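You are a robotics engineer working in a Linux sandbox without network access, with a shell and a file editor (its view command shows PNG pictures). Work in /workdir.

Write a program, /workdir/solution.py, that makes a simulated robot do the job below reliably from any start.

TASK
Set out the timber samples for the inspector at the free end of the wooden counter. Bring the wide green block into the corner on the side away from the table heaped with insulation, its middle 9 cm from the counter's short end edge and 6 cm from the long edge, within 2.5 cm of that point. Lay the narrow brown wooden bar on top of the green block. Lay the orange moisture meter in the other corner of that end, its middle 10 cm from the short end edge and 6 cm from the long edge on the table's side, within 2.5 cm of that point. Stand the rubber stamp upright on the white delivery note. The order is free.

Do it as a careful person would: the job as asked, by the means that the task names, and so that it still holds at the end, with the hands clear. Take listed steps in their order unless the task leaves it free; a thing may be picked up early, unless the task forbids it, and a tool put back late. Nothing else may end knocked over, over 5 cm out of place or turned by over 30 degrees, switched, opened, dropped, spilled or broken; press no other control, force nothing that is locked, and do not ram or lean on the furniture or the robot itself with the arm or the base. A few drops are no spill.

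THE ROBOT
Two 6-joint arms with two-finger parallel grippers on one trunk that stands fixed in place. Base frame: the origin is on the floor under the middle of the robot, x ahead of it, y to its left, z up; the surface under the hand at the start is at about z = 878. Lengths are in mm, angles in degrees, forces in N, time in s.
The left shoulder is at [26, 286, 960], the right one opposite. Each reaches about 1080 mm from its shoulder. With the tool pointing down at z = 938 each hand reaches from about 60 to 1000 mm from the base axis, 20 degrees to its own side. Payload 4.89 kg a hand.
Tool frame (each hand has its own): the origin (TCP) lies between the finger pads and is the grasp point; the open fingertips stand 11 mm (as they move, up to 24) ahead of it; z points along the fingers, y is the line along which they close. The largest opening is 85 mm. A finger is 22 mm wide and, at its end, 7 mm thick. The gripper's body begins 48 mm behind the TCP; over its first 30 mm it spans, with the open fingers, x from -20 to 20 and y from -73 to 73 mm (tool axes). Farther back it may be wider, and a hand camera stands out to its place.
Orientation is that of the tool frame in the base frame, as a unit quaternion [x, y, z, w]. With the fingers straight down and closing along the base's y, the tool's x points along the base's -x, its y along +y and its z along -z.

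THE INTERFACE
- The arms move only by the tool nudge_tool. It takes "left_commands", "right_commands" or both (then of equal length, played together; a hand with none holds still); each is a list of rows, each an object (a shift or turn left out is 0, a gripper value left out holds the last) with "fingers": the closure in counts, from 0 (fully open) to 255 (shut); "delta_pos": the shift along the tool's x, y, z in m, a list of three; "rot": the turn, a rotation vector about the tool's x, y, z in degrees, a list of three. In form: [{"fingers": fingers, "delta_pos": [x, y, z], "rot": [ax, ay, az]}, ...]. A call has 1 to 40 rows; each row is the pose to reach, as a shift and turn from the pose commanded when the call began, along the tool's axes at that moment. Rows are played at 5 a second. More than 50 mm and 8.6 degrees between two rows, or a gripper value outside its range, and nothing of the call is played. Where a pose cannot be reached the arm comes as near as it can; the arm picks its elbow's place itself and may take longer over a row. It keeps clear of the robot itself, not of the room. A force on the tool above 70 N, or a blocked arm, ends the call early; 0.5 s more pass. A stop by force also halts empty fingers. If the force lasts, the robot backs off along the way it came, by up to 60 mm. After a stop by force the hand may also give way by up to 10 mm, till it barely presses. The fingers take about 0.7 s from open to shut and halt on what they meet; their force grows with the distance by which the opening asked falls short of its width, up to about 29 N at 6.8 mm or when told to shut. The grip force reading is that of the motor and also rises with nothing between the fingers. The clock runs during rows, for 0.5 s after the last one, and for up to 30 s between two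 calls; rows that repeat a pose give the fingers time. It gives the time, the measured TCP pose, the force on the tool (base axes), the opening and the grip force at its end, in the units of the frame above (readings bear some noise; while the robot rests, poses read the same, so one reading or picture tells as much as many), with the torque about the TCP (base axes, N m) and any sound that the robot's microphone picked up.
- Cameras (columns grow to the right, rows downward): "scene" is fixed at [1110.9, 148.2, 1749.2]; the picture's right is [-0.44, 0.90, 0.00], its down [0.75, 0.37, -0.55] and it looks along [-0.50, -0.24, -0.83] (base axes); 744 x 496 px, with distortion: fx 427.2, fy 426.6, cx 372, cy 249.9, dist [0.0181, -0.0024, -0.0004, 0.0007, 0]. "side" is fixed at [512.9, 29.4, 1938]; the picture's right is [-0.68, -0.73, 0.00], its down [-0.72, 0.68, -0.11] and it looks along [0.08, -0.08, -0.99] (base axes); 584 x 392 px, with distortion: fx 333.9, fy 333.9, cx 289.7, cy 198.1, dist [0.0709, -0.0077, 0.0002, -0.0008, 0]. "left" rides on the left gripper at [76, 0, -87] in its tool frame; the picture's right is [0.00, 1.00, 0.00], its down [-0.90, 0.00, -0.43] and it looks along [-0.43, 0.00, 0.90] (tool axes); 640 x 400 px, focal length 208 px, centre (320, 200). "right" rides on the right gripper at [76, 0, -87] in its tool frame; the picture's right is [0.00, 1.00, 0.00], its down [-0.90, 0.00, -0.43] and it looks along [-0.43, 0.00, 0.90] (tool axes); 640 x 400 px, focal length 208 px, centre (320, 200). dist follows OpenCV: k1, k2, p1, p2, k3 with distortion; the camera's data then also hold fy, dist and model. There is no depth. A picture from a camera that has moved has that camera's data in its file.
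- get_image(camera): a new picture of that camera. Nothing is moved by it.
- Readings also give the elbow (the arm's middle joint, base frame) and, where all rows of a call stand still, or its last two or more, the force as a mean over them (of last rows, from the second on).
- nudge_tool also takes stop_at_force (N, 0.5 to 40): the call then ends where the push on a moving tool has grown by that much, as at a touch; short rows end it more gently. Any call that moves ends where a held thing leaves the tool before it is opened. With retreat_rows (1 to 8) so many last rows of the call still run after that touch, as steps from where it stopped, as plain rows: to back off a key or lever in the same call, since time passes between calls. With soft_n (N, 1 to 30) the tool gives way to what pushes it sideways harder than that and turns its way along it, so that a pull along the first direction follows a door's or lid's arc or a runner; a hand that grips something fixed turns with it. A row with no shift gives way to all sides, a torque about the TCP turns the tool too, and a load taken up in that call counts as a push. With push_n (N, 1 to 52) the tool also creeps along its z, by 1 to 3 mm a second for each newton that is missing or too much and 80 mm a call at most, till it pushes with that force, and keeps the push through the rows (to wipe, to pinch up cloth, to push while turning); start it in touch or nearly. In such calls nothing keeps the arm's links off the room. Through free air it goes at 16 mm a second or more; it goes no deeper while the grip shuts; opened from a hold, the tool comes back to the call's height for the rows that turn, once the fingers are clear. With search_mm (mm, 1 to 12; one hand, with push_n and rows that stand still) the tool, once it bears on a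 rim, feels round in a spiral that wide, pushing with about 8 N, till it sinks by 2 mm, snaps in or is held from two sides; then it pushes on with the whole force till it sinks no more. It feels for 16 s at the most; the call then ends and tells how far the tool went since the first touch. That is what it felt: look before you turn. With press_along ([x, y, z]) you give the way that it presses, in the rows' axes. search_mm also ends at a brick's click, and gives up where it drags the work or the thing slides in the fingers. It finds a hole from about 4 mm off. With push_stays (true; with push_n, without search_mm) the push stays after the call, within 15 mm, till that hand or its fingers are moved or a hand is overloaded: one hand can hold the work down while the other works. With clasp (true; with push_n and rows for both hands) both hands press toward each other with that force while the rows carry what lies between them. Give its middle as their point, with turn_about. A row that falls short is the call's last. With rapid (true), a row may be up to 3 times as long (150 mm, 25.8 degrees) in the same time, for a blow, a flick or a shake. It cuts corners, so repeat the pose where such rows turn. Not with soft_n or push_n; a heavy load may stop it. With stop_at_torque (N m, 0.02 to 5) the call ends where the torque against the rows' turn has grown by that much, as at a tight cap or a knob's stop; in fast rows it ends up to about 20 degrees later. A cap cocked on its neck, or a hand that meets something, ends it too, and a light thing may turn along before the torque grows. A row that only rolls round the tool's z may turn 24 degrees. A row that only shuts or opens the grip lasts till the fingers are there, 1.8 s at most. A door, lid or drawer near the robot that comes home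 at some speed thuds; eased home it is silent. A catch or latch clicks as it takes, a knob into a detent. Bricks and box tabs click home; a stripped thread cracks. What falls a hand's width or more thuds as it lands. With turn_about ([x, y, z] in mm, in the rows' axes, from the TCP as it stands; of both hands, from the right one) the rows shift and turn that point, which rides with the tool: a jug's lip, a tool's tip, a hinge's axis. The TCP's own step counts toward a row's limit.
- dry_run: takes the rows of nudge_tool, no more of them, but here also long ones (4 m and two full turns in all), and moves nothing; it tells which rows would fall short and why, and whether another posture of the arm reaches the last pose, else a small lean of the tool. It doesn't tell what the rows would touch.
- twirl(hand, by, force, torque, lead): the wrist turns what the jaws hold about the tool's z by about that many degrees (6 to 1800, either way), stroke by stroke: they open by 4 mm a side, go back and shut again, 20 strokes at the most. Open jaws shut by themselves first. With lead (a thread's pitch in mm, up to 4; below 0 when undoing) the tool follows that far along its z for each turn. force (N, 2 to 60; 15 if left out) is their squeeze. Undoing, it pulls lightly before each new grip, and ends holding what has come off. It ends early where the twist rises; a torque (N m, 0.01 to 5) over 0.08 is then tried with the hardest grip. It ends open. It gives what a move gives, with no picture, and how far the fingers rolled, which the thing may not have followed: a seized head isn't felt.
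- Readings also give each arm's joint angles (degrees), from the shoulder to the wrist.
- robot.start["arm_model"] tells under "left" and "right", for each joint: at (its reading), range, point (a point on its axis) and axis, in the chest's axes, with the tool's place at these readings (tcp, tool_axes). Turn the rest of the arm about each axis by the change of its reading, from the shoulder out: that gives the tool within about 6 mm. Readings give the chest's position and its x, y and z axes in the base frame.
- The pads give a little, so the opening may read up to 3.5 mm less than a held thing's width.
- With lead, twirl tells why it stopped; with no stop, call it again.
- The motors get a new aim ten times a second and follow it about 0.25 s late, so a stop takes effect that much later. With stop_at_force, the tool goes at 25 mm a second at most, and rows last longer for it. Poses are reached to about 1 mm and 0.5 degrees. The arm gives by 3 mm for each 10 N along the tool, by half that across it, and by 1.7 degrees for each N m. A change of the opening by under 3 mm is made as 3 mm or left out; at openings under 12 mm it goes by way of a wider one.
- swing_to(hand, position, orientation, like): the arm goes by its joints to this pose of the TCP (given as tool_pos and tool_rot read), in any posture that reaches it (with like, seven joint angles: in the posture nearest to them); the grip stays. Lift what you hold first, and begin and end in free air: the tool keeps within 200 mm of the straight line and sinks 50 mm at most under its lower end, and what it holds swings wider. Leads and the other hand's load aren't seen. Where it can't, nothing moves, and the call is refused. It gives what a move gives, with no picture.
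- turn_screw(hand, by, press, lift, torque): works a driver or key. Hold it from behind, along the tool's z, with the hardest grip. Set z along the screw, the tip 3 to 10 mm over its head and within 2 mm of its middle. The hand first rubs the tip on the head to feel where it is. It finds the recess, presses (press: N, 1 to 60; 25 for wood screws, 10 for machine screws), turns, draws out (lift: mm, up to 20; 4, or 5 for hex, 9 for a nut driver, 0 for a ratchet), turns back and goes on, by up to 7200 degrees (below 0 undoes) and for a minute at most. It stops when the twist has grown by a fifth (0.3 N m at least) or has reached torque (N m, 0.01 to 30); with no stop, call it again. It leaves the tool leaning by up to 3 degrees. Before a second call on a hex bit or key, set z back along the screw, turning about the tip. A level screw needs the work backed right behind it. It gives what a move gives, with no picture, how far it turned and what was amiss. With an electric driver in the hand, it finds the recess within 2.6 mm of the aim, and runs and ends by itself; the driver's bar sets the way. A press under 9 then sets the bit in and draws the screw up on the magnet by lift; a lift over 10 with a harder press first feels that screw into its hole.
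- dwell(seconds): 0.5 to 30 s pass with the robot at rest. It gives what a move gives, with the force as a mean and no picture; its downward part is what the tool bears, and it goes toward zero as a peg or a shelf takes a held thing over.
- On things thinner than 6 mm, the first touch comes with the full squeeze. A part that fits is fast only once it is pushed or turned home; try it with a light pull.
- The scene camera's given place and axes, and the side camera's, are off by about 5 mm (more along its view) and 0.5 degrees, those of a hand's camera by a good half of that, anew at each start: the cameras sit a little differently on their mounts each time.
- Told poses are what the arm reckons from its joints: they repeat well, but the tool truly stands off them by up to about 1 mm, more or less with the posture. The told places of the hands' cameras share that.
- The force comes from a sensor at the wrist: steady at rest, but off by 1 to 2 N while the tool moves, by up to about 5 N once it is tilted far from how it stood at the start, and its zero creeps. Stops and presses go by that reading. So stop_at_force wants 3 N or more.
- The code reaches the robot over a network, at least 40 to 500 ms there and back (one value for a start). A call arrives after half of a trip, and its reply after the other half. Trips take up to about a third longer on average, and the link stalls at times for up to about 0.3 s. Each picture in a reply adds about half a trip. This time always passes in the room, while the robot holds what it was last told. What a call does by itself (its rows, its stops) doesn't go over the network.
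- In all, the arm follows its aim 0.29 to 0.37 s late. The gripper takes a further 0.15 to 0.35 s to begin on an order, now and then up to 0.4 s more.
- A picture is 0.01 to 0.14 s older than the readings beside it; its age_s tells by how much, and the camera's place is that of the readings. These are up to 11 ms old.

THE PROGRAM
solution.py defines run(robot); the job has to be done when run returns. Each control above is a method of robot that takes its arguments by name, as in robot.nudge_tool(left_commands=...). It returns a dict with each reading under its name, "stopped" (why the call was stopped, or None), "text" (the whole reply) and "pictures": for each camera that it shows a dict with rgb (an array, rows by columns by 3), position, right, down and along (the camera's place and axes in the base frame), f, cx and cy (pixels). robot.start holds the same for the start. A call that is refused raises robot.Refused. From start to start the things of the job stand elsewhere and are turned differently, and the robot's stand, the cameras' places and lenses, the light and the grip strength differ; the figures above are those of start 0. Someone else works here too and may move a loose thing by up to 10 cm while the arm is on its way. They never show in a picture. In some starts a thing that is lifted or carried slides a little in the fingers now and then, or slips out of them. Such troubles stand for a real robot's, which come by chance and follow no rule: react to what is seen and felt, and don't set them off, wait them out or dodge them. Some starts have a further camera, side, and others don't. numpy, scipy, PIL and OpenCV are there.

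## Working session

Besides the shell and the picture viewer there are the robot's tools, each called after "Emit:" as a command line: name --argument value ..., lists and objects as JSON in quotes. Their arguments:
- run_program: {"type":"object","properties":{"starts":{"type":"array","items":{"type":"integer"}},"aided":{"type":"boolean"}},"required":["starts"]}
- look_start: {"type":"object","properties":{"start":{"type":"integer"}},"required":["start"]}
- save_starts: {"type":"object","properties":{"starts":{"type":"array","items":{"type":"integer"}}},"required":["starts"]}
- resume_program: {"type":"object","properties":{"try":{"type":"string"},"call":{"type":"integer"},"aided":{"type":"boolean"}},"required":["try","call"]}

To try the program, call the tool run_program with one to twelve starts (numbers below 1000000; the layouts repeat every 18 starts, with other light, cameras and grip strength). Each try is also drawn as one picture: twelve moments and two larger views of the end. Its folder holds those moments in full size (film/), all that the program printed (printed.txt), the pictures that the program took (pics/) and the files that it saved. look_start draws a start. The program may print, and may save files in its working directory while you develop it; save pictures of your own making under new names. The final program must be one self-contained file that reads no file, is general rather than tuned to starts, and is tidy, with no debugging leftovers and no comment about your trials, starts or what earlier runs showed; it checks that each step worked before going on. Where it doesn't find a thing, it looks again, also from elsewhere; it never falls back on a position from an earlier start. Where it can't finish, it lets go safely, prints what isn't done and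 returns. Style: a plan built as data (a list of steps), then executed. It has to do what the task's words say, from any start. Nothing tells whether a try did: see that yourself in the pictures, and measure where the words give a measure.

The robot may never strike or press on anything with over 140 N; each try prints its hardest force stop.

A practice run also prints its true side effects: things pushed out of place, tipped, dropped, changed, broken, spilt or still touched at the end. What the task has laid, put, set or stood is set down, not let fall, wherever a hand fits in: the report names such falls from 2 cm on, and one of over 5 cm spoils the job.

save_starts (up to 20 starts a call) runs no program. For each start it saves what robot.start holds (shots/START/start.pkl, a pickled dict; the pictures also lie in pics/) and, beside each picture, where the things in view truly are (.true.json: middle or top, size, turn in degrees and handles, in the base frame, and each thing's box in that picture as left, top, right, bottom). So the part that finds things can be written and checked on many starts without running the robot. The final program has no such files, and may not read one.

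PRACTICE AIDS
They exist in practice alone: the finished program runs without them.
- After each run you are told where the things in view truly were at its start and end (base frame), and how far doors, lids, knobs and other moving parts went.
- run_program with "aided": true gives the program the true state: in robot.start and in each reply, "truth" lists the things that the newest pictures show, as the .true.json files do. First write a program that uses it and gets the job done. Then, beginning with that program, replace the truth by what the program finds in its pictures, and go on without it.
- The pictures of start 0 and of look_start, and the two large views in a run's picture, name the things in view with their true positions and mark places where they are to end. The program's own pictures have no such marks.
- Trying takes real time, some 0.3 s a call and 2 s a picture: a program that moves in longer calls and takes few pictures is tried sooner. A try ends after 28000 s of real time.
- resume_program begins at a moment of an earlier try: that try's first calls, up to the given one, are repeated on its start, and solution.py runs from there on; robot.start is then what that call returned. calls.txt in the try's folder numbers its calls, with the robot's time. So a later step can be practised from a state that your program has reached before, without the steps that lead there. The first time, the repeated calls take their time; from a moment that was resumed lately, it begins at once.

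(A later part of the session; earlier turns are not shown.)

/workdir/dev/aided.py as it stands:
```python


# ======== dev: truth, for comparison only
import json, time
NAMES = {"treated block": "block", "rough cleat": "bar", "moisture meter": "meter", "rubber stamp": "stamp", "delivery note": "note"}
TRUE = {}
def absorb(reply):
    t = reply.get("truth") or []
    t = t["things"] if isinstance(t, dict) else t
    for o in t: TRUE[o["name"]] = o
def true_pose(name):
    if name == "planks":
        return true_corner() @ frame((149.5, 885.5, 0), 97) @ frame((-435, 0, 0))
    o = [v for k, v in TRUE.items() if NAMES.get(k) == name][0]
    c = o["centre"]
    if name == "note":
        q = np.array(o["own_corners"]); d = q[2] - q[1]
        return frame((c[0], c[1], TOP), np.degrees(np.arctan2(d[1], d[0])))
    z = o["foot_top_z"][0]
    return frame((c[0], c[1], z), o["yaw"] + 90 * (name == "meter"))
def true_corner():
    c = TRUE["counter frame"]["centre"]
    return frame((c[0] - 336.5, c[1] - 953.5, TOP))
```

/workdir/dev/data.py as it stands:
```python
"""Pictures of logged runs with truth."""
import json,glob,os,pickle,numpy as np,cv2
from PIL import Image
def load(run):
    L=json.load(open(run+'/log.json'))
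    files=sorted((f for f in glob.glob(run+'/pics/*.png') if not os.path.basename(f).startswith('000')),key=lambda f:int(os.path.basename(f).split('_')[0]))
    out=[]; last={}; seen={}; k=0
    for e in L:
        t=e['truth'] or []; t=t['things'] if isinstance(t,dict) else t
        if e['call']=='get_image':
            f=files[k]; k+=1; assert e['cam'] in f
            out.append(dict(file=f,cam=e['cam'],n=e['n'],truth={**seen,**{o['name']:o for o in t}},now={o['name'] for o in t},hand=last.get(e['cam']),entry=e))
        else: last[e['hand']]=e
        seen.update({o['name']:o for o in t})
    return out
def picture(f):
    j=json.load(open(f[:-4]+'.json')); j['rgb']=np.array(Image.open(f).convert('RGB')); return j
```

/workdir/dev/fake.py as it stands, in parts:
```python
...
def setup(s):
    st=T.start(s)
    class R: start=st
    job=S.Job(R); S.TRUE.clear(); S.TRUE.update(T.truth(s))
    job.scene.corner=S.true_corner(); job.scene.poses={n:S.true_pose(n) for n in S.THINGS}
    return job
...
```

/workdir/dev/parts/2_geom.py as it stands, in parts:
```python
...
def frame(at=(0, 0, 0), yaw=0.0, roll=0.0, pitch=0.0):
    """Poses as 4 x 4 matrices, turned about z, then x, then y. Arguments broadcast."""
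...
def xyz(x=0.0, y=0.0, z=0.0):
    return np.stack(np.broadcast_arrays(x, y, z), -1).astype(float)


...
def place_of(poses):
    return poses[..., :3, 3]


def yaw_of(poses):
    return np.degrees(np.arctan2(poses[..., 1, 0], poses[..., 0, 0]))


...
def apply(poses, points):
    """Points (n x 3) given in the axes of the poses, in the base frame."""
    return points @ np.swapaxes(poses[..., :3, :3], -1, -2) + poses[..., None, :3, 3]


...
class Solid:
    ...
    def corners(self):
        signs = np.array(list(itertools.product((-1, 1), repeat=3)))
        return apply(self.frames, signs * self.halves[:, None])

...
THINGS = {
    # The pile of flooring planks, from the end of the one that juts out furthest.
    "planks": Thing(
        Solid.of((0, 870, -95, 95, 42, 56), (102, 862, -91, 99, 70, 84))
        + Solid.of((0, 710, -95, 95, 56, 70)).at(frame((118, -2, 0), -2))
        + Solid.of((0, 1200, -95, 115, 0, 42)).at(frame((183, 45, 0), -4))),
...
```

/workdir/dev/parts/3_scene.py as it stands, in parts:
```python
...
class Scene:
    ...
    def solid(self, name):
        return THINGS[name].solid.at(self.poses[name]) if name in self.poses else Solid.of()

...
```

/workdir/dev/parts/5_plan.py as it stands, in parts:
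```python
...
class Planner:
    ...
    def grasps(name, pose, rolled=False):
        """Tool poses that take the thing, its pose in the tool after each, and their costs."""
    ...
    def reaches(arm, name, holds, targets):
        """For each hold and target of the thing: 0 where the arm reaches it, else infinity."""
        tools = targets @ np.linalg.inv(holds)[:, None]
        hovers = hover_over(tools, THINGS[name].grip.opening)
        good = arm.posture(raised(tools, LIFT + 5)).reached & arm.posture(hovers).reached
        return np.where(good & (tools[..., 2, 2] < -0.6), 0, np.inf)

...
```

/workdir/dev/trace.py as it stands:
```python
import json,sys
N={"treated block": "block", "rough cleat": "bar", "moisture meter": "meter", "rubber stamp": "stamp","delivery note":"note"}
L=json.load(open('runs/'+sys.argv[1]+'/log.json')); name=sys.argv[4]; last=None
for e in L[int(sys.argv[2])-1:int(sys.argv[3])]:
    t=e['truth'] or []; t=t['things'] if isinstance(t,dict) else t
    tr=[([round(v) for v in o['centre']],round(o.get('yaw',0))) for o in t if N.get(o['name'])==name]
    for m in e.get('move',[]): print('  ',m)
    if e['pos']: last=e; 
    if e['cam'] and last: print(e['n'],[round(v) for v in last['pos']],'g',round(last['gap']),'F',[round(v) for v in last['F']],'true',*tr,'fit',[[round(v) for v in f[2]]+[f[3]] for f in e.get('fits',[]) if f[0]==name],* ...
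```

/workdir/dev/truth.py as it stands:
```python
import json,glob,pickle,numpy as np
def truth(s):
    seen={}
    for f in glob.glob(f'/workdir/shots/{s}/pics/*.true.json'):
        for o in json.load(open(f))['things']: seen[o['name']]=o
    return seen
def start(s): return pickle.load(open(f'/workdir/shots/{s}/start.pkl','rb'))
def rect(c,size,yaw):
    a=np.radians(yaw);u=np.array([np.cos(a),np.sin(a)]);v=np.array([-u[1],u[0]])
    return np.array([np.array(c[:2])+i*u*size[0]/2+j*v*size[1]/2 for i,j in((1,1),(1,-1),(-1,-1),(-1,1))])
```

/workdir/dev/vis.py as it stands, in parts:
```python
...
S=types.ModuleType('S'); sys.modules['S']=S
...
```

```bash
cd /workdir && cat dev/parts/6_*; cat dev/fake.py
```

```text
# ---------------------------------------------------------------- the job

class Job:
    def __init__(self, robot):
        self.robot = robot
        self.arms = [Arm(robot, "left"), Arm(robot, "right")]
        self.scene = Scene()
        self.planner = Planner(self.scene, self.arms)
        self.slips = 0   # drags that the thing did not follow

    # Getting about

    def travel(self, arm, target):
        """Takes the empty hand to the target, with the other arm out of its way."""
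        for other in self.arms:
            if other is not arm and not other.is_at(other.rest, 30, 20):
                self.fly(other, other.rest)
        self.fly(arm, target)

    def fly(self, arm, target):
        self.rise(arm)
        if arm.is_at(target, 1.5, 0.7):
            return
        for waypoint in self.planner.travel(arm, target):
            if arm.move(waypoint):
                raise Trouble(f"the {arm.name} hand was stopped on its way")
        if not arm.is_at(target, 3, 1.5):
            arm.move(target)
        if not arm.is_at(target, 8, 4):
            raise Trouble(f"the {arm.name} hand fell short")

    @staticmethod
    def rise(arm):
        """Draws the hand up from between the things, and opens it."""
        for _ in range(3):
            if hand_solid(arm.gap).lowest(arm.pose) < TOP + HOVER - 15:
                arm.move(hover_over(arm.pose, arm.gap), step=15)
        if arm.gap < OPEN - 3:
            arm.set_fingers(OPEN)

    # Looking

    def look_at(self, points, distance, swing=0.0):
        """Views of those of the points that a hand's camera can be brought to see."""
        views = []
        for point in points:
            viewpoint = self.planner.viewpoint(point, distance, swing)
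            if viewpoint:
                self.travel(*viewpoint)
                views.append(viewpoint[0].look())
        return views

    def find_counter(self):
        views = [arm.view(self.robot.start["pictures"][arm.name]) for arm in self.arms]
        for point in xyz((400, 400, 800, 400), (-250, 250, -250, -600), TOP):
            views += self.look_at([point], 450)
            if self.scene.find_counter(views):
                return
        raise Trouble("the counter was not found")

    def survey(self, views=()):
        """Looks over the counter's free end, and again from other sides if anything is missing."""
        points = apply(self.scene.corner, xyz((540, 130, 130, 540), (130, 130, 500, 560)))
        views = list(views)
        for distance, swing in ((420, 0), (330, 50), (330, -50)):
            views += self.look_at(points, distance, swing)
            if self.scene.survey(views):
                return

    def find(self, name):
        """Looks for a thing that was lost from sight: from several sides, then all over."""
        expected, views = self.scene.poses[name], []
        for swing in (0, 60, -60):
            views += self.look_at([place_of(expected)], 280, swing)
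            if self.scene.locate(views, name, expected):
                return
        self.survey(views)

    def check(self, arm, name, must_see):
        """Looks from where the hand is, and goes in search of the thing if it is missing."""
        view = arm.look()
        if not self.scene.update(view, name) and (must_see or self.scene.is_gone(view, name)):
            self.find(name)

    def watch(self, arm, name, slack):
        """Looks during a move, which ends if anything is not where it is believed to be."""
        view, before = arm.look(), dict(self.scene.poses)
        lost = not self.scene.update(view, name) and self.scene.is_gone(view, name)
        if lost or self.scene.change_since(before) > slack:
            raise Mishap("something is not where it was expected")

    # Handling

    def come_down(self, move, beyond=0.0):
        """Lowers the hand on the start of the move by feel. Returns whether it touched anything."""
        arm, touched = move.arm, None
        if move.gap < OPEN:
            arm.set_fingers(move.gap)
        for pose in arm.line(arm.pose, raised(move.path[0], -beyond), 36):
            touched = arm.move(pose, step=4, stop_at_force=5)
            self.watch(arm, move.thing, 12)
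            if touched:
                break
        if not arm.is_at(move.path[0], 5 + beyond / 2, 5):
            raise Mishap("the hand did not come down as planned")
        return bool(touched)

    def carry(self, move):
        self.come_down(move)
        try:
            hold = self.take(move)
            try:
                self.haul(move, hold)
            finally:
                self.set_down(move, hold)
        finally:
            move.arm.set_fingers(move.gap)

    def take(self, move):
        """Shuts the jaws on the thing. Returns its pose in the tool, as seen."""
        arm, name = move.arm, move.thing
        arm.set_fingers(0)
        if abs(arm.gap - THINGS[name].grip.width) > 9:
            raise Mishap(f"the jaws closed to {arm.gap:.0f} mm")
        planned = np.linalg.inv(move.path[-1]) @ move.result
        self.scene.poses[name] = self.scene.resting(name, arm.pose @ planned)
        self.watch(arm, name, 20)
        return np.linalg.inv(arm.pose) @ self.scene.poses[name]

    def haul(self, move, hold):
        """Takes the held thing along, and looks before each leg whether it slides in the jaws."""
        arm, name = move.arm, move.thing
        if arm.move(move.path[1], step=4, stop_at_force=12):
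            raise Mishap("it could not be lifted")
        for leg in self.planner.legs(move, hold):
            self.scene.poses[name] = arm.pose @ hold
            view, before = arm.look(), dict(self.scene.poses)
            if self.scene.sag(view, name) > 7:
                raise Mishap("it slides in the jaws")
            self.scene.follow_others(view, name)
            if self.scene.change_since(before) > 10:
                raise Mishap("something else has moved")
            stopped = arm.follow(leg)
            if arm.gap < THINGS[name].grip.width - 9:
                raise Mishap("it slipped out")
            if stopped or not arm.is_at(leg[-1], 8, 5):
                raise Mishap("the arm fell short")

    def set_down(self, move, hold):
        """Lowers what is still held until something bears it."""
        arm, thing = move.arm, THINGS[move.thing]
        height = thing.solid.lowest(arm.pose @ hold) - TOP
        if arm.gap > thing.grip.width - 9 and height > 2:
            arm.move(raised(arm.pose, -height - 5), step=2.5, stop_at_force=4)
        self.scene.poses[move.thing] = self.scene.resting(move.thing, arm.pose @ hold)

    def push(self, move):
        self.come_down(move)
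        way = place_of(move.path[-1]) - place_of(move.path[0])
        try:
            self.slide(move, step=6, stop_at_force=14)
        finally:
            move.arm.move(shifted(move.arm.pose, -7 * way / norm(way)))

    def drag(self, move):
        arm = move.arm
        if not self.come_down(move, beyond=7):
            raise Mishap("its top was not felt")
        press = {"push_n": min(14 + 5 * self.slips, 24), "press_along": (-arm.pose[2, :3]).tolist()}
        arm.play([{}] * 4, **press)
        try:
            self.slide(move, step=5, stop_at_force=25, **press)
        except Mishap:
            self.slips += 1
            raise
        finally:
            arm.move(raised(arm.pose, 10), step=5)

    def slide(self, move, **options):
        """Follows the path at the hand's present height, as long as the thing keeps with it."""
        arm, level = move.arm, move.arm.pose[2, 3]
        for waypoint in move.path[1:]:
            stopped = arm.move(raised(waypoint, arm.pose[2, 3] - waypoint[2, 3]), **options)
            short = (place_of(arm.pose) - place_of(move.path[-1])) * (1, 1, 0)
            self.scene.poses[move.thing] = shifted(move.result, short)
            if stopped or abs(arm.pose[2, 3] - level) > 3:
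                raise Mishap("it caught on something")
            self.watch(arm, move.thing, 14)

    # Steps

    def goal_of(self, step):
        """The pose in which the step's thing is to end."""
        if step.on:
            return raised(self.scene.poses[step.on], THINGS[step.on].height)
        # The robot stands at the counter's open side; the table adjoins the other one.
        across = step.from_side if step.side == "open" else COUNTER_WIDTH - step.from_side
        return self.scene.corner @ frame((across, step.from_end, 0), 90)

    def unseen(self, step):
        return [name for name in (step.thing, step.on) if name and name not in self.scene.poses]

    def is_done(self, step, share=0.7):
        """Whether the thing was last seen in its place, within that share of the tolerance."""
        if self.unseen(step):
            return False
        off = place_of(self.scene.poses[step.thing]) - place_of(self.goal_of(step))
        return norm(off[:2]) < share * step.within and abs(off[2]) < 10

    def next_move(self, step, easy_only):
        name, goal, planner = step.thing, self.goal_of(step), self.planner
        drag_weight = 3.0 * 2 ** self.slips
        if THINGS[name].grip is None:
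            return planner.slide(name, goal, drag_weight)
        turns = np.arange(0, 360, 15)
        askew = np.abs(wrap(turns, 180)) * (not THINGS[name].grip.round)
        allowed = askew <= (15 if step.on else 90)
        goals, costs = goal @ frame(yaw=turns[allowed]), 0.6 * askew[allowed]
        if easy_only:
            return planner.carry(name, goals, costs, EASY)
        return (planner.carry(name, goals, costs, USUAL)
                or THINGS[name].press_points and planner.slide(name, None, drag_weight)
                or planner.carry(name, goals, costs, LAST_RESORT))

    def do(self, step, easy_only):
        """Moves the step's thing until it is seen to be in its place."""
        name, replans = step.thing, 0
        for _ in range(40):
            if self.is_done(step, 0.4):
                return
            if self.unseen(step):
                raise Trouble(f"the {self.unseen(step)[0]} was not found")
            move, before = self.next_move(step, easy_only), dict(self.scene.poses)
            if move is None:
                raise Trouble(f"no clear way to move the {name} was found")
            self.travel(move.arm, move.hover)
            self.check(move.arm, name, must_see=False)
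            changed = self.scene.change_since(before) > 2.5 + replans
            if changed or not move.arm.is_at(move.hover, 8, 4):
                replans += 1
                continue
            replans = 0
            try:
                getattr(self, move.kind)(move)
            except Mishap as mishap:
                print(f"Moving the {name}: {mishap}; looking again.")
            self.rise(move.arm)
            self.check(move.arm, name, must_see=True)
        raise Trouble(f"the {name} would not come to its place")

    def work(self, plan, reasons):
        """Goes through the plan in rounds, first doing what is easy, and surveys each result."""
        self.find_counter()
        self.survey()
        for round_number in range(5):
            pending = [step for step in plan if not self.is_done(step)]
            if not pending:
                return
            for step in pending:
                # What another thing is to lie on goes to its place first, if it can.
                waits = any(other.thing == step.on and not self.is_done(other) for other in plan)
                if waits and round_number < 2:
                    continue
                try:
                    self.do(step, easy_only=round_number == 0)
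                except Trouble as trouble:
                    reasons[step] = trouble
            self.survey()


def run(robot):
    job, reasons = Job(robot), {}
    try:
        job.work(PLAN, reasons)
    except (Trouble, robot.Refused) as trouble:
        reasons = dict.fromkeys(PLAN, trouble)
    for arm in job.arms:
        try:
            job.fly(arm, arm.rest)
        except (Trouble, robot.Refused) as trouble:
            print(f"The {arm.name} hand is not back at rest: {trouble}.")
    undone = [step for step in PLAN if not job.is_done(step, 1.0)]
    for step in undone:
        print(f"Not done: {step.text} ({reasons.get(step, 'it is not in its place')}).")
    if not undone:
        print("Everything was seen in its place.")
"""Kinematic stand-in for the robot: checks planning offline. fake.py [-d SEED] starts"""
from vis import *
import truth as T
from multiprocessing import Pool
import os; DETAIL=os.environ.get("DETAIL")
def setup(s):
    st=T.start(s)
    class R: start=st
    job=S.Job(R); S.TRUE.clear(); S.TRUE.update(T.truth(s))
    job.scene.corner=S.true_corner(); job.scene.poses={n:S.true_pose(n) for n in S.THINGS}
    return job
def put(arm,p,gap=85):
    arm.reading=dict(arm.reading); arm.reading[arm.name+'_tool_pos']=S.place_of(p); arm.reading[arm.name+'_tool_rot']=S.Rotation.from_matrix(p[:3,:3]).as_quat(); arm.reading[arm.name+'_finger_gap']=gap
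def go(job,arm,p):
    for o in job.arms:
        if o is not arm: job.planner.travel(o,o.rest); put(o,o.rest)
    job.planner.travel(arm,p); put(arm,p)
def disturb(job,name,rng):
    sc=job.scene
    for _ in range(200):
        a=rng.uniform(0,6.28); p=S.shifted(sc.poses[name],rng.uniform(50,100)*S.xyz(np.cos(a),np.sin(a)))
        if S.THINGS[name].solid.clearance(p[None],sc.room(without=name))[0]>5 and sc.inset(S.THINGS[name].solid.at(p).corners()).min()>0:
            sc.poses[name]=p; return True
def sim(job,rng=None):
    out=[]; victim=rng.choice(['stamp','block','bar','meter']) if rng else None
    for rnd in range(4):
      for step in S.PLAN:
        if job.is_done(step) or rnd<2 and any(s.thing==step.on and not job.is_done(s) for s in S.PLAN): continue
        for k in range(10):
            if job.is_done(step,.4): break
            t=time.process_time()
            try:
              m=job.next_move(step,rnd==0)
              if not m: out.append(f'({step.thing}?{time.process_time()-t:.0f}s)'); break
              go(job,m.arm,m.hover)
            except S.Trouble as e: out.append(f'[{e}]'); break
            if victim==step.thing:
                victim=None; disturb(job,step.thing,rng); out.append('JUMP'); continue
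            h=max((S.THINGS[m.thing].solid.lowest(p@np.linalg.inv(m.path[-1])@m.result) for p in m.path))-S.TOP
            out.append(f"{m.kind[0]}:{m.thing}:{m.arm.name[0]}"+(f'^{h:.0f}' if h>(61 if m.thing=='bar' else 20) else '')+('HIGH' if m.kind=='carry' and m.path[1][2,3]-m.path[0][2,3]>20 else '')+(f'({time.process_time()-t:.0f}s)' if time.process_time()-t>5 else ''))
            if DETAIL and (m.thing=='meter' or m.kind=='drag'): z=m.path[0]; out[-1]+=f"[t{np.degrees(np.arccos(min(1,-z[2,2]))):.0f} r{np.degrees(np.arcsin(z[2,1])):.0f} >{S.place_of(m.result)[:2].round().astype(int).tolist()}]".replace(' r0','').replace(' r-0','').replace(', ',',')
            put(m.arm,S.hover_over(m.path[-1],m.gap)); job.scene.poses[step.thing]=m.result
        else: out.append('LOOP')
    return ('OK  ' if all(map(job.is_done,S.PLAN)) else 'FAIL'),' '.join(out)
def one(a):
    s,seed=a; job=setup(s)
    for p in S.apply(job.scene.corner,S.xyz((540,130,130,540),(130,130,500,560))): go(job,*job.planner.viewpoint(p,420))
    print(s,seed,*sim(job,np.random.default_rng([s,seed]) if seed else None),flush=True)
if __name__=='__main__':
    Pool(2).map(one,[(s,int(k)) for k in sys.argv[1:] for s in range(18)],1)
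```

```bash
cd /workdir && cat dev/vis.py | head -40; cat dev/py; time DETAIL=1 dev/py dev/fake.py 0 2>&1 | sort -n
```

```text
import sys; sys.path[:0]=['/workdir','/workdir/dev']
import types,glob,time
from data import *; from mont import mont
S=types.ModuleType('S'); sys.modules['S']=S
exec(''.join(open(f).read() for f in sorted(glob.glob('/workdir/dev/parts/*.py'))),S.__dict__)
src=open('/workdir/dev/aided.py').read(); exec(src[:src.index('class View')] if 'class View' in src else src,S.__dict__)
def tool(d):
    h=d['hand']; T=S.frame(h['pos']); T[:3,:3]=S.Rotation.from_quat(h['rot']).as_matrix(); return T
CAMS={}
def camera(run,cam):
    if (run,cam) not in CAMS:
        c=CAMS[run,cam]=S.Camera()
        for d in [d for d in load(run) if d['cam']==cam and d['hand']['gap']>84.5][:3]: c.view(picture(d['file']),tool(d),85)
    return CAMS[run,cam]
def view(d):
    v=camera(d['file'].split('/pics')[0],d['cam']).view(picture(d['file']),tool(d),min(d['hand']['gap'],84.4)); v.file=d['file']; return v
def truths(d):
    S.TRUE.clear(); S.TRUE.update(d['truth']); t={n:S.true_pose(n) for n in S.THINGS}; t['counter']=S.true_corner(); return t
def err(n,p,t):
    e=S.place_of(p)-S.place_of(t); return np.r_[e[:2],S.wrap(S.yaw_of(p)-S.yaw_of(t),360 if n in('meter','planks','counter') else 180)]
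def hidden(t,n):
    return sum([S.THINGS[k].solid.at(t[k]) for k in S.THINGS if k not in(n,'note') and not(k=='block' and n=='bar' and t['bar'][2,3]>900)],S.Solid.of())
def draw(v,poses,rgb=None):
    im=picture(v.file)['rgb'] if rgb is None else rgb
    for n,p in poses.items():
        o=S.LOOKS[n].outline; foot,top=(S.apply(p,S.xyz(o[:,0],o[:,1],z)) for z in o[:,4:6].T); out=S.xyz(o[:,2],o[:,3])@p[:3,:3].T
        fr=((v.eye-foot)*out).sum(-1)[:,None]; P=np.where(fr>0,foot,top); ab=((v.eye-P)@p[:3,2])[:,None]
        P=P+o[:,6:]*(ab*out-fr*p[:3,2])/np.hypot(ab,fr)
        for u in v.pixels(P):
            if abs(u).max()<2000: cv2.circle(im,tuple(np.int32(u*8)),6,(0,0,255),-1,cv2.LINE_AA,3)
    return im
np.set_printoptions(precision=2,suppress=True,linewidth=200)
#!/bin/bash
cd /workdir; PYTHONPATH=$PYTHONPATH:/workdir/dev:/workdir OMP_NUM_THREADS=1 OPENBLAS_NUM_THREADS=1 python3 "$@"
0 0 OK   c:stamp:l p:block:r c:bar:l c:meter:l[t38 >[810,210]] c:meter:r[t30 >[964,-150]]
1 0 OK   c:stamp:r d:block:r[t0 >[470,-100]] p:block:r p:block:r (bar?0s) c:meter:r[t22 >[964,-300]] d:bar:r[t0 >[731,76]] c:bar:l
2 0 OK   c:stamp:r d:block:l[t0 >[310,93]] p:block:r c:bar:l c:meter:l[t30 >[864,-100]]
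3 0 OK   c:stamp:l d:block:l(5s)[t0 >[482,198]] p:block:l d:block:l[t0 >[360,89]] p:block:r c:bar:l c:meter:l[t38 >[914,-100]]
4 0 OK   c:stamp:r p:block:r p:block:r c:bar:l (meter?0s) d:meter:l[t42 >[937,22]] c:meter:l[t45 >[816,110]] c:meter:r[t30 >[1014,-250]]
5 0 OK   c:stamp:r p:block:r p:block:r c:bar:l (meter?0s) d:meter:l[t30 >[943,19]] c:meter:l[t45 >[900,64]] c:meter:r[t22 >[964,-250]]
6 0 OK   c:stamp:r d:block:l[t0 >[461,-54]] p:block:r c:bar:l (meter?0s) d:meter:l[t30 >[937,241]] c:meter:l[t30 >[860,110]] c:meter:r[t30 >[1014,-250]]
7 0 OK   c:stamp:r d:block:l[t0 >[361,40]] p:block:r c:bar:l c:meter:l[t0 >[716,254]] c:meter:r[t22 >[914,-150]]
8 0 OK   c:stamp:l d:block:l[t0 >[408,47]] p:block:r p:block:r (bar?2s) c:meter:r[t22 >[914,-150]] c:bar:l
9 0 OK   c:stamp:r p:block:l p:block:r c:bar:l c:meter:l[t45 >[964,-100]]
10 0 OK   c:stamp:l d:block:l[t0 >[411,45]] p:block:r (bar?0s) c:meter:l[t0 >[496,74]] c:meter:r[t30 >[964,-150]] d:bar:l[t0 >[705,193]] p:bar:l c:bar:l
11 0 OK   c:stamp:r d:block:l[t0 >[310,89]] p:block:r c:bar:l c:meter:l[t22 >[864,-100]]
12 0 OK   c:stamp:l d:block:r[t0 >[410,-260]] (bar?0s) c:meter:l[t0 >[810,110]] c:meter:r[t12 >[964,-250]] d:bar:l[t0 >[735,189]] c:bar:l
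13 0 OK   c:stamp:r d:block:l[t0 >[411,-2]] p:block:r c:bar:l c:meter:l[t22 >[810,160]] c:meter:r[t22 >[964,-200]]
14 0 OK   c:stamp:l d:block:l[t0 >[411,-8]] p:block:r c:bar:l c:meter:l[t30 >[810,160]] c:meter:r[t22 >[964,-200]]
15 0 OK   c:stamp:l d:block:l[t0 >[361,-4]] p:block:r c:bar:l c:meter:l[t0 >[760,160]] c:meter:r[t12 >[914,-200]]
16 0 OK   c:stamp:r d:block:l[t0 >[361,-109]] p:block:r c:bar:l c:meter:r[t22 >[914,-300]]
17 0 OK   c:stamp:r d:block:l[t0 >[360,93]] p:block:r (bar?0s) c:meter:l[t38 >[914,-100]] d:bar:l[t0 >[647,216]] c:bar:r
real	1m9.869s
user	2m8.875s
sys	0m1.459s
```

```bash
cd /workdir && cat > dev/t_met.py <<'E'
from fake import *
for s in range(18):
    job=setup(s); p=job.scene.poses['meter']; c=job.scene.corner
    rel=np.linalg.inv(c)@p
    cs=S.apply(rel,S.THINGS['meter'].solid.corners()[0])[:,0]
    print(s,S.place_of(c)[:2].round(),S.place_of(p)[:2].round(),round(float(S.yaw_of(p))),'rel',S.place_of(rel)[:2].round(),'xspan',cs.min().round(),cs.max().round())
E
dev/py dev/t_met.py; python3 dev/trace.py runs/013_start4 0 2000 meter | head -150 | cut -c1-200
```

```text
0 [ 350. -250.] [968. 109.] 90 rel [618. 360.] xspan 590.0 646.0
1 [ 350. -400.] [811. 114.] 90 rel [460. 514.] xspan 432.0 488.0
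2 [ 250. -200.] [846. 119.] 90 rel [596. 318.] xspan 568.0 624.0
3 [ 300. -200.] [901. 172.] 90 rel [600. 372.] xspan 572.0 628.0
4 [ 400. -350.] [1007.  -18.] 90 rel [606. 332.] xspan 578.0 634.0
5 [ 350. -350.] [983.  19.] 90 rel [632. 370.] xspan 604.0 660.0
6 [ 400. -350.] [1027.  241.] 90 rel [626. 592.] xspan 598.0 654.0
7 [ 300. -250.] [927. 499.] 90 rel [626. 750.] xspan 598.0 654.0
8 [ 300. -250.] [709. 218.] 90 rel [408. 468.] xspan 380.0 436.0
9 [ 350. -200.] [911. 274.] 90 rel [560. 474.] xspan 532.0 588.0
10 [ 350. -250.] [888. 220.] 90 rel [538. 470.] xspan 510.0 566.0
11 [ 250. -200.] [890. 528.] 90 rel [640. 728.] xspan 612.0 668.0
12 [ 350. -350.] [883. 314.] 90 rel [532. 664.] xspan 504.0 560.0
13 [ 350. -300.] [971. 300.] 90 rel [620. 600.] xspan 592.0 648.0
14 [ 350. -300.] [990. 383.] 90 rel [640. 684.] xspan 612.0 668.0
15 [ 300. -300.] [841. 169.] 90 rel [540. 470.] xspan 512.0 568.0
16 [ 300. -400.] [805. 175.] 90 rel [504. 576.] xspan 476.0 532.0
17 [ 300. -200.] [705. 415.] 90 rel [404. 614.] xspan 376.0 432.0Traceback (most recent call last):
  File "/workdir/dev/trace.py", line 3, in <module>
    L=json.load(open('runs/'+sys.argv[1]+'/log.json')); name=sys.argv[4]; last=None
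                ~~~~^^^^^^^^^^^^^^^^^^^^^^^^^^^^^^^^^
FileNotFoundError: [Errno 2] No such file or directory: 'runs/runs/013_start4/log.json'
```

```bash
cd /workdir && cat dev/trace.py; grep -v '^ *$' runs/013_start4/printed.txt | cut -c1-200 | tail -20; wc -l runs/013_start4/calls.txt; python3 dev/trace.py 013_start4 0 2000 meter | tail -120 | cut -c1-160
```

```text
import json,sys
N={"treated block": "block", "rough cleat": "bar", "moisture meter": "meter", "rubber stamp": "stamp","delivery note":"note"}
L=json.load(open('runs/'+sys.argv[1]+'/log.json')); name=sys.argv[4]; last=None
for e in L[int(sys.argv[2])-1:int(sys.argv[3])]:
    t=e['truth'] or []; t=t['things'] if isinstance(t,dict) else t
    tr=[([round(v) for v in o['centre']],round(o.get('yaw',0))) for o in t if N.get(o['name'])==name]
    for m in e.get('move',[]): print('  ',m)
    if e['pos']: last=e; 
    if e['cam'] and last: print(e['n'],[round(v) for v in last['pos']],'g',round(last['gap']),'F',[round(v) for v in last['F']],'true',*tr,'fit',[[round(v) for v in f[2]]+[f[3]] for f in e.get('fits',[]) if f[0]==name],*[s[1] for s in e.get('sag',[])],(last['stopped'] or '')[15:50])
#16 carry stamp r
Moving the stamp: it slides in the jaws; looking again.
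#46 carry stamp r
#73 push block r
#92 push block r
#108 carry bar l
#176 drag meter l
Moving the meter: something is not where it was expected; looking again.
#195 drag meter l
Moving the meter: something is not where it was expected; looking again.
#211 drag meter l
Moving the meter: something is not where it was expected; looking again.
#227 drag meter l
#247 carry meter l
#293 carry meter r
Moving the meter: it slides in the jaws; looking again.
#316 carry meter r
Everything was seen in its place.
364 runs/013_start4/calls.txt
```

```bash
cd /workdir && python3 dev/trace.py 013_start4 170 300 meter | cut -c1-160; python3 dev/trace.py 013_start5 100 230 meter | cut -c1-160 | head -40
```

```text
172 [853, 230, 1190] g 85 F [0, 1, 0] true ([1007, -18, 892], 0) fit [[1006, -18, 878, 90, 0.52], [1006, -18, 878, 90, 0.52]] 
   drag meter left gap 0 from [990, -18, 931] yaw -180 tilt 42 roll 0 n=4 zmax 931 -> [946, 42, 878] yaw 90 (0.5s)
176 [925, -17, 1002] g 85 F [0, 0, 1] true ([1007, -18, 892], 0) fit [[1006, -18, 878, 90, 0.55]] 
179 [948, -17, 976] g 0 F [0, 0, 1] true ([1007, -18, 892], 0) fit [[1006, -18, 878, 90, 0.54]] 
181 [968, -18, 950] g 0 F [0, 0, 1] true ([1007, -18, 892], 0) fit [[1005, -18, 878, 91, 0.51]] 
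183 [987, -18, 931] g 0 F [2, 0, 4] true ([1009, -17, 892], 0) fit [[1008, -18, 878, 90, 0.49]] 9 (left hand): the force on the too
186 [970, -1, 931] g 0 F [5, -5, 14] true ([997, -5, 892], 0) fit [[995, -5, 878, 90, 0.51]] 
188 [948, 24, 928] g 0 F [-2, -2, 8] true ([981, 18, 906], 0) fit [[981, 21, 878, 99, 0.35]] 
192 [888, 24, 1003] g 85 F [0, 1, 1] true ([997, 18, 892], 0) fit [[996, 18, 878, 89, 0.54]] 
   drag meter left gap 0 from [986, 24, 932] yaw -31 tilt 30 roll 0 n=4 zmax 932 -> [936, 29, 878] yaw 89 (0.6s)
195 [949, 45, 1004] g 85 F [1, 1, 1] true ([997, 18, 892], 0) fit [[997, 17, 878, 90, 0.54]] 
198 [962, 38, 977] g 0 F [1, 1, 1] true ([997, 18, 892], 0) fit [[998, 17, 878, 90, 0.54]] 
200 [973, 32, 951] g 0 F [1, 1, 1] true ([997, 18, 892], 0) fit [[998, 16, 878, 89, 0.52]] 
202 [983, 25, 932] g 0 F [1, 1, 4] true ([998, 18, 892], 0) fit [[998, 16, 878, 89, 0.49]] 8 (left hand): the force on the too
205 [966, 30, 933] g 0 F [3, -7, 21] true ([991, 19, 900], 0) fit [[996, 14, 878, 90, 0.44]] 
209 [931, 56, 1003] g 85 F [1, 1, 1] true ([997, 19, 892], 0) fit [[998, 17, 878, 90, 0.54]] 
   drag meter left gap 0 from [987, 23, 932] yaw -30 tilt 30 roll 0 n=4 zmax 932 -> [938, 17, 878] yaw 90 (0.6s)
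211 [951, 44, 1003] g 85 F [1, 1, 2] true ([997, 19, 892], 0) fit [[997, 18, 878, 90, 0.54]] 
214 [963, 36, 977] g 0 F [1, 1, 1] true ([997, 19, 892], 0) fit [[997, 18, 878, 90, 0.55]] 
216 [975, 30, 952] g 0 F [1, 1, 1] true ([997, 19, 892], 0) fit [[997, 18, 878, 90, 0.53]] 
218 [985, 24, 932] g 0 F [2, 0, 3] true ([999, 18, 892], 0) fit [[997, 18, 878, 91, 0.5]] 8 (left hand): the force on the too
221 [969, 25, 934] g 0 F [6, 2, 27] true ([991, 18, 900], 0) fit [[994, 15, 878, 90, 0.44]] 
225 [933, 42, 996] g 85 F [1, 1, 1] true ([997, 18, 892], 0) fit [[997, 17, 878, 90, 0.54]] 
   drag meter left gap 0 from [986, 23, 932] yaw -30 tilt 30 roll 0 n=4 zmax 932 -> [937, 17, 878] yaw 90 (0.6s)
227 [950, 44, 1004] g 85 F [1, 1, 1] true ([997, 18, 892], 0) fit [[997, 17, 878, 90, 0.54]] 
230 [962, 37, 978] g 0 F [1, 1, 2] true ([997, 18, 892], 0) fit [[997, 17, 878, 90, 0.54]] 
232 [974, 30, 951] g 0 F [1, 1, 1] true ([997, 18, 892], 0) fit [[997, 17, 878, 90, 0.52]] 
234 [984, 23, 932] g 0 F [1, 0, 2] true ([998, 17, 892], 0) fit [[997, 17, 878, 90, 0.5]] 8 (left hand): the force on the too
237 [968, 23, 932] g 0 F [6, 0, 23] true ([983, 16, 892], -1) fit [[982, 16, 878, 90, 0.5]] 
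239 [947, 23, 932] g 0 F [8, -1, 24] true ([961, 15, 892], -3) fit [[959, 15, 878, 88, 0.5]] 
241 [926, 22, 932] g 0 F [8, 0, 22] true ([940, 16, 892], -1) fit [[939, 15, 878, 90, 0.5]] 
245 [890, 43, 1000] g 85 F [1, 0, 1] true ([936, 16, 892], -1) fit [[936, 15, 878, 89, 0.54]] 
   carry meter left gap 85.0 from [937, 34, 903] yaw -91 tilt 45 roll 0 n=6 zmax 918 -> [814, 111, 878] yaw -120 (0.1s)
247 [938, 126, 995] g 85 F [2, 1, 1] true ([936, 16, 892], -1) fit [[937, 14, 878, 90, 0.51]] 
249 [937, 103, 972] g 85 F [2, 2, 1] true ([936, 16, 892], -1) fit [[936, 13, 878, 90, 0.5]] 
251 [937, 79, 949] g 85 F [2, 1, 1] true ([936, 16, 892], -1) fit [[936, 13, 878, 89, 0.48]] 
253 [936, 58, 926] g 85 F [2, 2, 1] true ([936, 16, 892], -1) fit [[936, 14, 878, 89, 0.39]] 
255 [937, 34, 903] g 85 F [2, 1, 1] true ([936, 16, 892], -1) fit [[937, 18, 878, 88, 0.46]] 
257 [937, 34, 903] g 56 F [2, 1, 1] true ([937, 16, 892], -1) fit [[937, 17, 878, 89, 0.44]] 
259 [936, 34, 918] g 56 F [2, 1, -1] true ([936, 15, 907], -1) fit [] 0 
261 [932, 21, 919] g 56 F [2, 2, -1] true ([936, 3, 907], 14) fit [] 0 
263 [927, 8, 918] g 56 F [2, 2, 0] true ([935, -8, 906], 28) fit [] 2 
265 [924, 0, 918] g 56 F [2, 2, 0] true ([935, -14, 907], 37) fit [] 2 
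267 [920, -10, 919] g 56 F [2, 1, 0] true ([934, -22, 908], 47) fit [] 0 
269 [917, -17, 918] g 56 F [2, 1, 0] true ([933, -27, 907], 57) fit [] 0 
271 [912, -31, 918] g 56 F [1, 1, 0] true ([930, -37, 907], 71) fit [] 0 
273 [909, -40, 918] g 56 F [1, 1, 0] true ([928, -42, 907], 81) fit [] 0 
275 [895, -21, 918] g 56 F [1, 0, 0] true ([914, -21, 907], 90) fit [] -1 
277 [881, -3, 919] g 56 F [0, 0, -1] true ([899, 0, 908], 100) fit [] 0 
279 [867, 14, 918] g 56 F [0, 0, -1] true ([884, 20, 906], 109) fit [] 0 
281 [853, 32, 918] g 56 F [0, -1, -1] true ([869, 41, 907], 118) fit [] 0 
283 [839, 50, 918] g 56 F [-1, -2, -2] true ([854, 61, 907], 127) fit [] 2 
285 [818, 77, 918] g 56 F [-1, -2, -2] true ([830, 91, 907], 140) fit [] 2 
290 [758, 14, 995] g 85 F [-2, -2, 0] true ([814, 111, 892], 150) fit [[813, 112, 878, -119, 0.49]] 
   carry meter right gap 85.0 from [811, 108, 904] yaw 61 tilt 30 roll 0 n=6 zmax 919 -> [1013, -249, 878] yaw -120 (0.1s)
293 [785, 64, 995] g 85 F [-2, -2, 0] true ([814, 111, 892], 150) fit [[814, 112, 878, -120, 0.51]] 
295 [794, 78, 965] g 85 F [-1, -1, 0] true ([814, 111, 892], 150) fit [[814, 111, 878, -120, 0.51]] 
297 [803, 93, 934] g 85 F [-2, -1, 0] true ([814, 111, 892], 150) fit [[814, 111, 878, -120, 0.5]] 
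299 [811, 108, 904] g 85 F [-1, -1, 0] true ([814, 111, 892], 150) fit [[814, 111, 878, -120, 0.46]] 
101 [827, 127, 925] g 40 F [0, -1, -1] true ([983, 19, 892], 0) fit [] 0 
103 [795, 103, 925] g 40 F [0, 0, -1] true ([983, 19, 892], 0) fit [] -1 
105 [775, 87, 926] g 40 F [0, 0, -2] true ([983, 19, 892], 0) fit [] -2 
107 [754, 71, 926] g 40 F [0, 0, -2] true ([983, 19, 892], 0) fit [] -1 
109 [732, 55, 925] g 40 F [0, 0, -1] true ([983, 19, 892], 0) fit [] -1 
111 [713, 40, 925] g 40 F [0, 0, -1] true ([983, 19, 892], 0) fit [] -1 
113 [692, 23, 925] g 40 F [0, 0, -1] true ([983, 19, 892], 0) fit [] -1 
115 [671, 8, 926] g 40 F [0, 0, -1] true ([983, 19, 892], 0) fit [] -1 
117 [654, -12, 925] g 40 F [0, 0, -1] true ([983, 19, 892], 0) fit [] -1 
119 [641, -34, 925] g 40 F [0, 0, -1] true ([983, 19, 892], 0) fit [] -2 
121 [628, -56, 926] g 40 F [0, 0, -1] true ([983, 19, 892], 0) fit [] 0 
123 [614, -80, 925] g 40 F [0, 0, -1] true ([983, 19, 892], 0) fit [] -1 
125 [600, -102, 926] g 40 F [0, 0, -1] true ([983, 19, 892], 0) fit [] -1 
127 [588, -125, 925] g 40 F [0, 0, -1] true ([983, 19, 892], 0) fit [] -1 
129 [574, -147, 925] g 40 F [0, 0, -1] true ([983, 19, 892], 0) fit [] -2 
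131 [562, -170, 926] g 40 F [0, 0, -1] true ([983, 19, 892], 0) fit [] -1 
133 [542, -205, 925] g 40 F [0, 0, -1] true ([983, 19, 892], 0) fit [] -1 
135 [522, -238, 925] g 40 F [0, 0, -1] true ([983, 19, 892], 0) fit [] -2 
137 [509, -261, 937] g 40 F [0, 0, -1] true ([983, 19, 892], 0) fit [] -2 
139 [509, -261, 971] g 40 F [0, -1, -1] true ([983, 19, 892], 0) fit [] -1 
145 [409, -260, 996] g 85 F [0, 0, 0] true ([983, 19, 892], 0) fit [] 
148 [825, -236, 1193] g 85 F [0, 0, 1] true ([983, 19, 892], 0) fit [] 
150 [479, -221, 1202] g 85 F [1, 0, 0] true ([983, 19, 892], 0) fit [] 
153 [481, 149, 1200] g 85 F [0, 0, 0] true ([983, 19, 892], 0) fit [] 
155 [826, 227, 1195] g 85 F [-1, 0, 0] true ([983, 19, 892], 0) fit [[985, 20, 878, 90, 0.56], [985, 20, 878, 90, 0.56]] 
   drag meter left gap 0 from [973, 20, 932] yaw 0 tilt 30 roll 0 n=3 zmax 932 -> [945, 30, 878] yaw 90 (0.6s)
157 [933, 21, 1003] g 85 F [-1, 1, 0] true ([983, 19, 892], 0) fit [[985, 20, 878, 90, 0.46]] 
160 [946, 20, 978] g 0 F [-1, 0, 1] true ([983, 19, 892], 0) fit [[985, 20, 878, 89, 0.48]] 
162 [960, 20, 952] g 0 F [-1, 0, 0] true ([983, 19, 892], 0) fit [[982, 20, 878, 89, 0.5]] 
164 [971, 21, 932] g 0 F [0, 1, 4] true ([984, 20, 892], 0) fit [[983, 20, 878, 89, 0.48]] 8 (left hand): the force on the too
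167 [954, 20, 932] g 0 F [3, 0, 13] true ([968, 19, 892], 1) fit [[968, 19, 878, 90, 0.48]] 
169 [933, 29, 932] g 0 F [5, -3, 14] true ([947, 27, 892], 0) fit [[946, 28, 878, 89, 0.5]] 
173 [892, 30, 1005] g 85 F [-1, 0, 0] true ([947, 27, 892], 0) fit [[947, 28, 878, 90, 0.53]] 
   carry meter left gap 85.0 from [946, 34, 904] yaw -82 tilt 38 roll 0 n=5 zmax 919 -> [901, 65, 878] yaw -150 (0.1s)
175 [937, 102, 993] g 85 F [-2, 1, 1] true ([947, 27, 892], 0) fit [[948, 27, 878, 90, 0.54]] 
177 [940, 86, 971] g 85 F [-2, 1, 1] true ([947, 27, 892], 0) fit [[948, 27, 878, 90, 0.53]] 
179 [941, 68, 948] g 85 F [-2, 1, 1] true ([947, 27, 892], 0) fit [[948, 26, 878, 89, 0.52]] 
181 [944, 51, 927] g 85 F [-2, 1, 1] true ([947, 27, 892], 0) fit [[947, 27, 878, 90, 0.47]] 
183 [946, 34, 904] g 85 F [-2, 2, 1] true ([947, 27, 892], 0) fit [[943, 28, 878, 86, 0.34]] 
185 [946, 34, 904] g 58 F [-1, 0, 4] true ([947, 27, 892], 4) fit [[947, 26, 878, 95, 0.32]] 
```

```bash
cd /workdir && cat > dev/t_met.py <<'E'
from fake import *
job=setup(4); pl=job.planner
_,holds,costs=pl.grasps('meter',S.frame((0,0,S.TOP)))
print(len(holds),np.sort(costs).round())
ys=np.arange(-330,520,50); print('     ',*[f'{y:4d}' for y in ys])
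for yaw in (90,71,110):
  print('yaw',yaw)
  for x in (940,960,980,997,1007,1027,1043):
    cells=S.frame(S.xyz(x,ys,S.TOP),yaw)
    c=np.min([(costs[:,None]+pl.reaches(a,'meter',holds,cells)).min(0) for a in job.arms],0)
    print(f'{x:5d}',*[f'{v:4.0f}' for v in c])
E
dev/py dev/t_met.py
```

```text
200 [ 0.  0.  8.  8. 10. 10. 10. 10. 16. 16. 16. 16. 18. 18. 18. 18. 18. 18. 18. 18. 24. 24. 24. 24. 24. 24. 26. 26. 26. 26. 26. 26. 26. 26. 26. 26. 26. 26. 30. 30. 30. 30. 30. 30. 32. 32. 34. 34. 34.
 34. 34. 34. 34. 34. 34. 34. 34. 34. 34. 34. 34. 34. 36. 36. 38. 38. 38. 38. 39. 39. 40. 40. 40. 40. 40. 40. 40. 40. 40. 40. 40. 40. 42. 42. 42. 42. 42. 42. 42. 42. 44. 44. 46. 46. 46. 46. 48. 48.
 48. 48. 48. 48. 48. 48. 48. 48. 48. 48. 48. 48. 48. 48. 48. 48. 48. 48. 51. 51. 51. 51. 54. 54. 54. 54. 55. 55. 55. 55. 56. 56. 56. 56. 56. 56. 56. 56. 59. 59. 59. 59. 59. 59. 59. 59. 59. 59. 59.
 59. 59. 59. 59. 59. 62. 62. 62. 62. 67. 67. 67. 67. 67. 67. 67. 67. 67. 67. 67. 67. 69. 69. 69. 69. 70. 70. 70. 70. 70. 70. 70. 70. 77. 77. 77. 77. 78. 78. 78. 78. 78. 78. 78. 78. 79. 79. 79. 79.
 87. 87. 87. 87.]
      -330 -280 -230 -180 -130  -80  -30   20   70  120  170  220  270  320  370  420  470
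yaw 90
  940  inf  inf  inf  inf  inf  inf  inf   36   36   30   30   30  inf  inf  inf  inf  inf
  960  inf  inf  inf  inf  inf  inf  inf  inf  inf  inf  inf  inf  inf  inf  inf  inf  inf
  980  inf  inf  inf  inf  inf  inf  inf  inf  inf  inf  inf  inf  inf  inf  inf  inf  inf
  997  inf  inf  inf  inf  inf  inf  inf  inf  inf  inf  inf  inf  inf  inf  inf  inf  inf
 1007  inf  inf  inf  inf  inf  inf  inf  inf  inf  inf  inf  inf  inf  inf  inf  inf  inf
 1027  inf  inf  inf  inf  inf  inf  inf  inf  inf  inf  inf  inf  inf  inf  inf  inf  inf
 1043  inf  inf  inf  inf  inf  inf  inf  inf  inf  inf  inf  inf  inf  inf  inf  inf  inf
yaw 71
  940   10   10   10   10   18   18  inf  inf  inf  inf  inf  inf  inf   10   10   10   10
  960   18   18   18   18   18  inf  inf  inf  inf  inf  inf  inf  inf  inf   18   18   18
  980   18   18   18  inf  inf  inf  inf  inf  inf  inf  inf  inf  inf  inf  inf  inf   18
  997  inf  inf  inf  inf  inf  inf  inf  inf  inf  inf  inf  inf  inf  inf  inf  inf  inf
 1007  inf  inf  inf  inf  inf  inf  inf  inf  inf  inf  inf  inf  inf  inf  inf  inf  inf
 1027  inf  inf  inf  inf  inf  inf  inf  inf  inf  inf  inf  inf  inf  inf  inf  inf  inf
 1043  inf  inf  inf  inf  inf  inf  inf  inf  inf  inf  inf  inf  inf  inf  inf  inf  inf
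yaw 110
  940   10   18  inf  inf   44   30   24   24   18   18   10   10   10   10   10   10   10
  960   24  inf  inf  inf  inf   44   30   30   24   18   18   18   18   18   18   18   18
  980  inf  inf  inf  inf  inf  inf   44   30   30   24   24   18   18   18   18   24   30
  997  inf  inf  inf  inf  inf  inf  inf   44   36   30   30   24   24   24   30   30  inf
 1007  inf  inf  inf  inf  inf  inf  inf  inf   36   36   30   30   30   30   30  inf  inf
 1027  inf  inf  inf  inf  inf  inf  inf  inf  inf  inf   44   36   36   36  inf  inf  inf
 1043  inf  inf  inf  inf  inf  inf  inf  inf  inf  inf  inf  inf  inf  inf  inf  inf  inf
```

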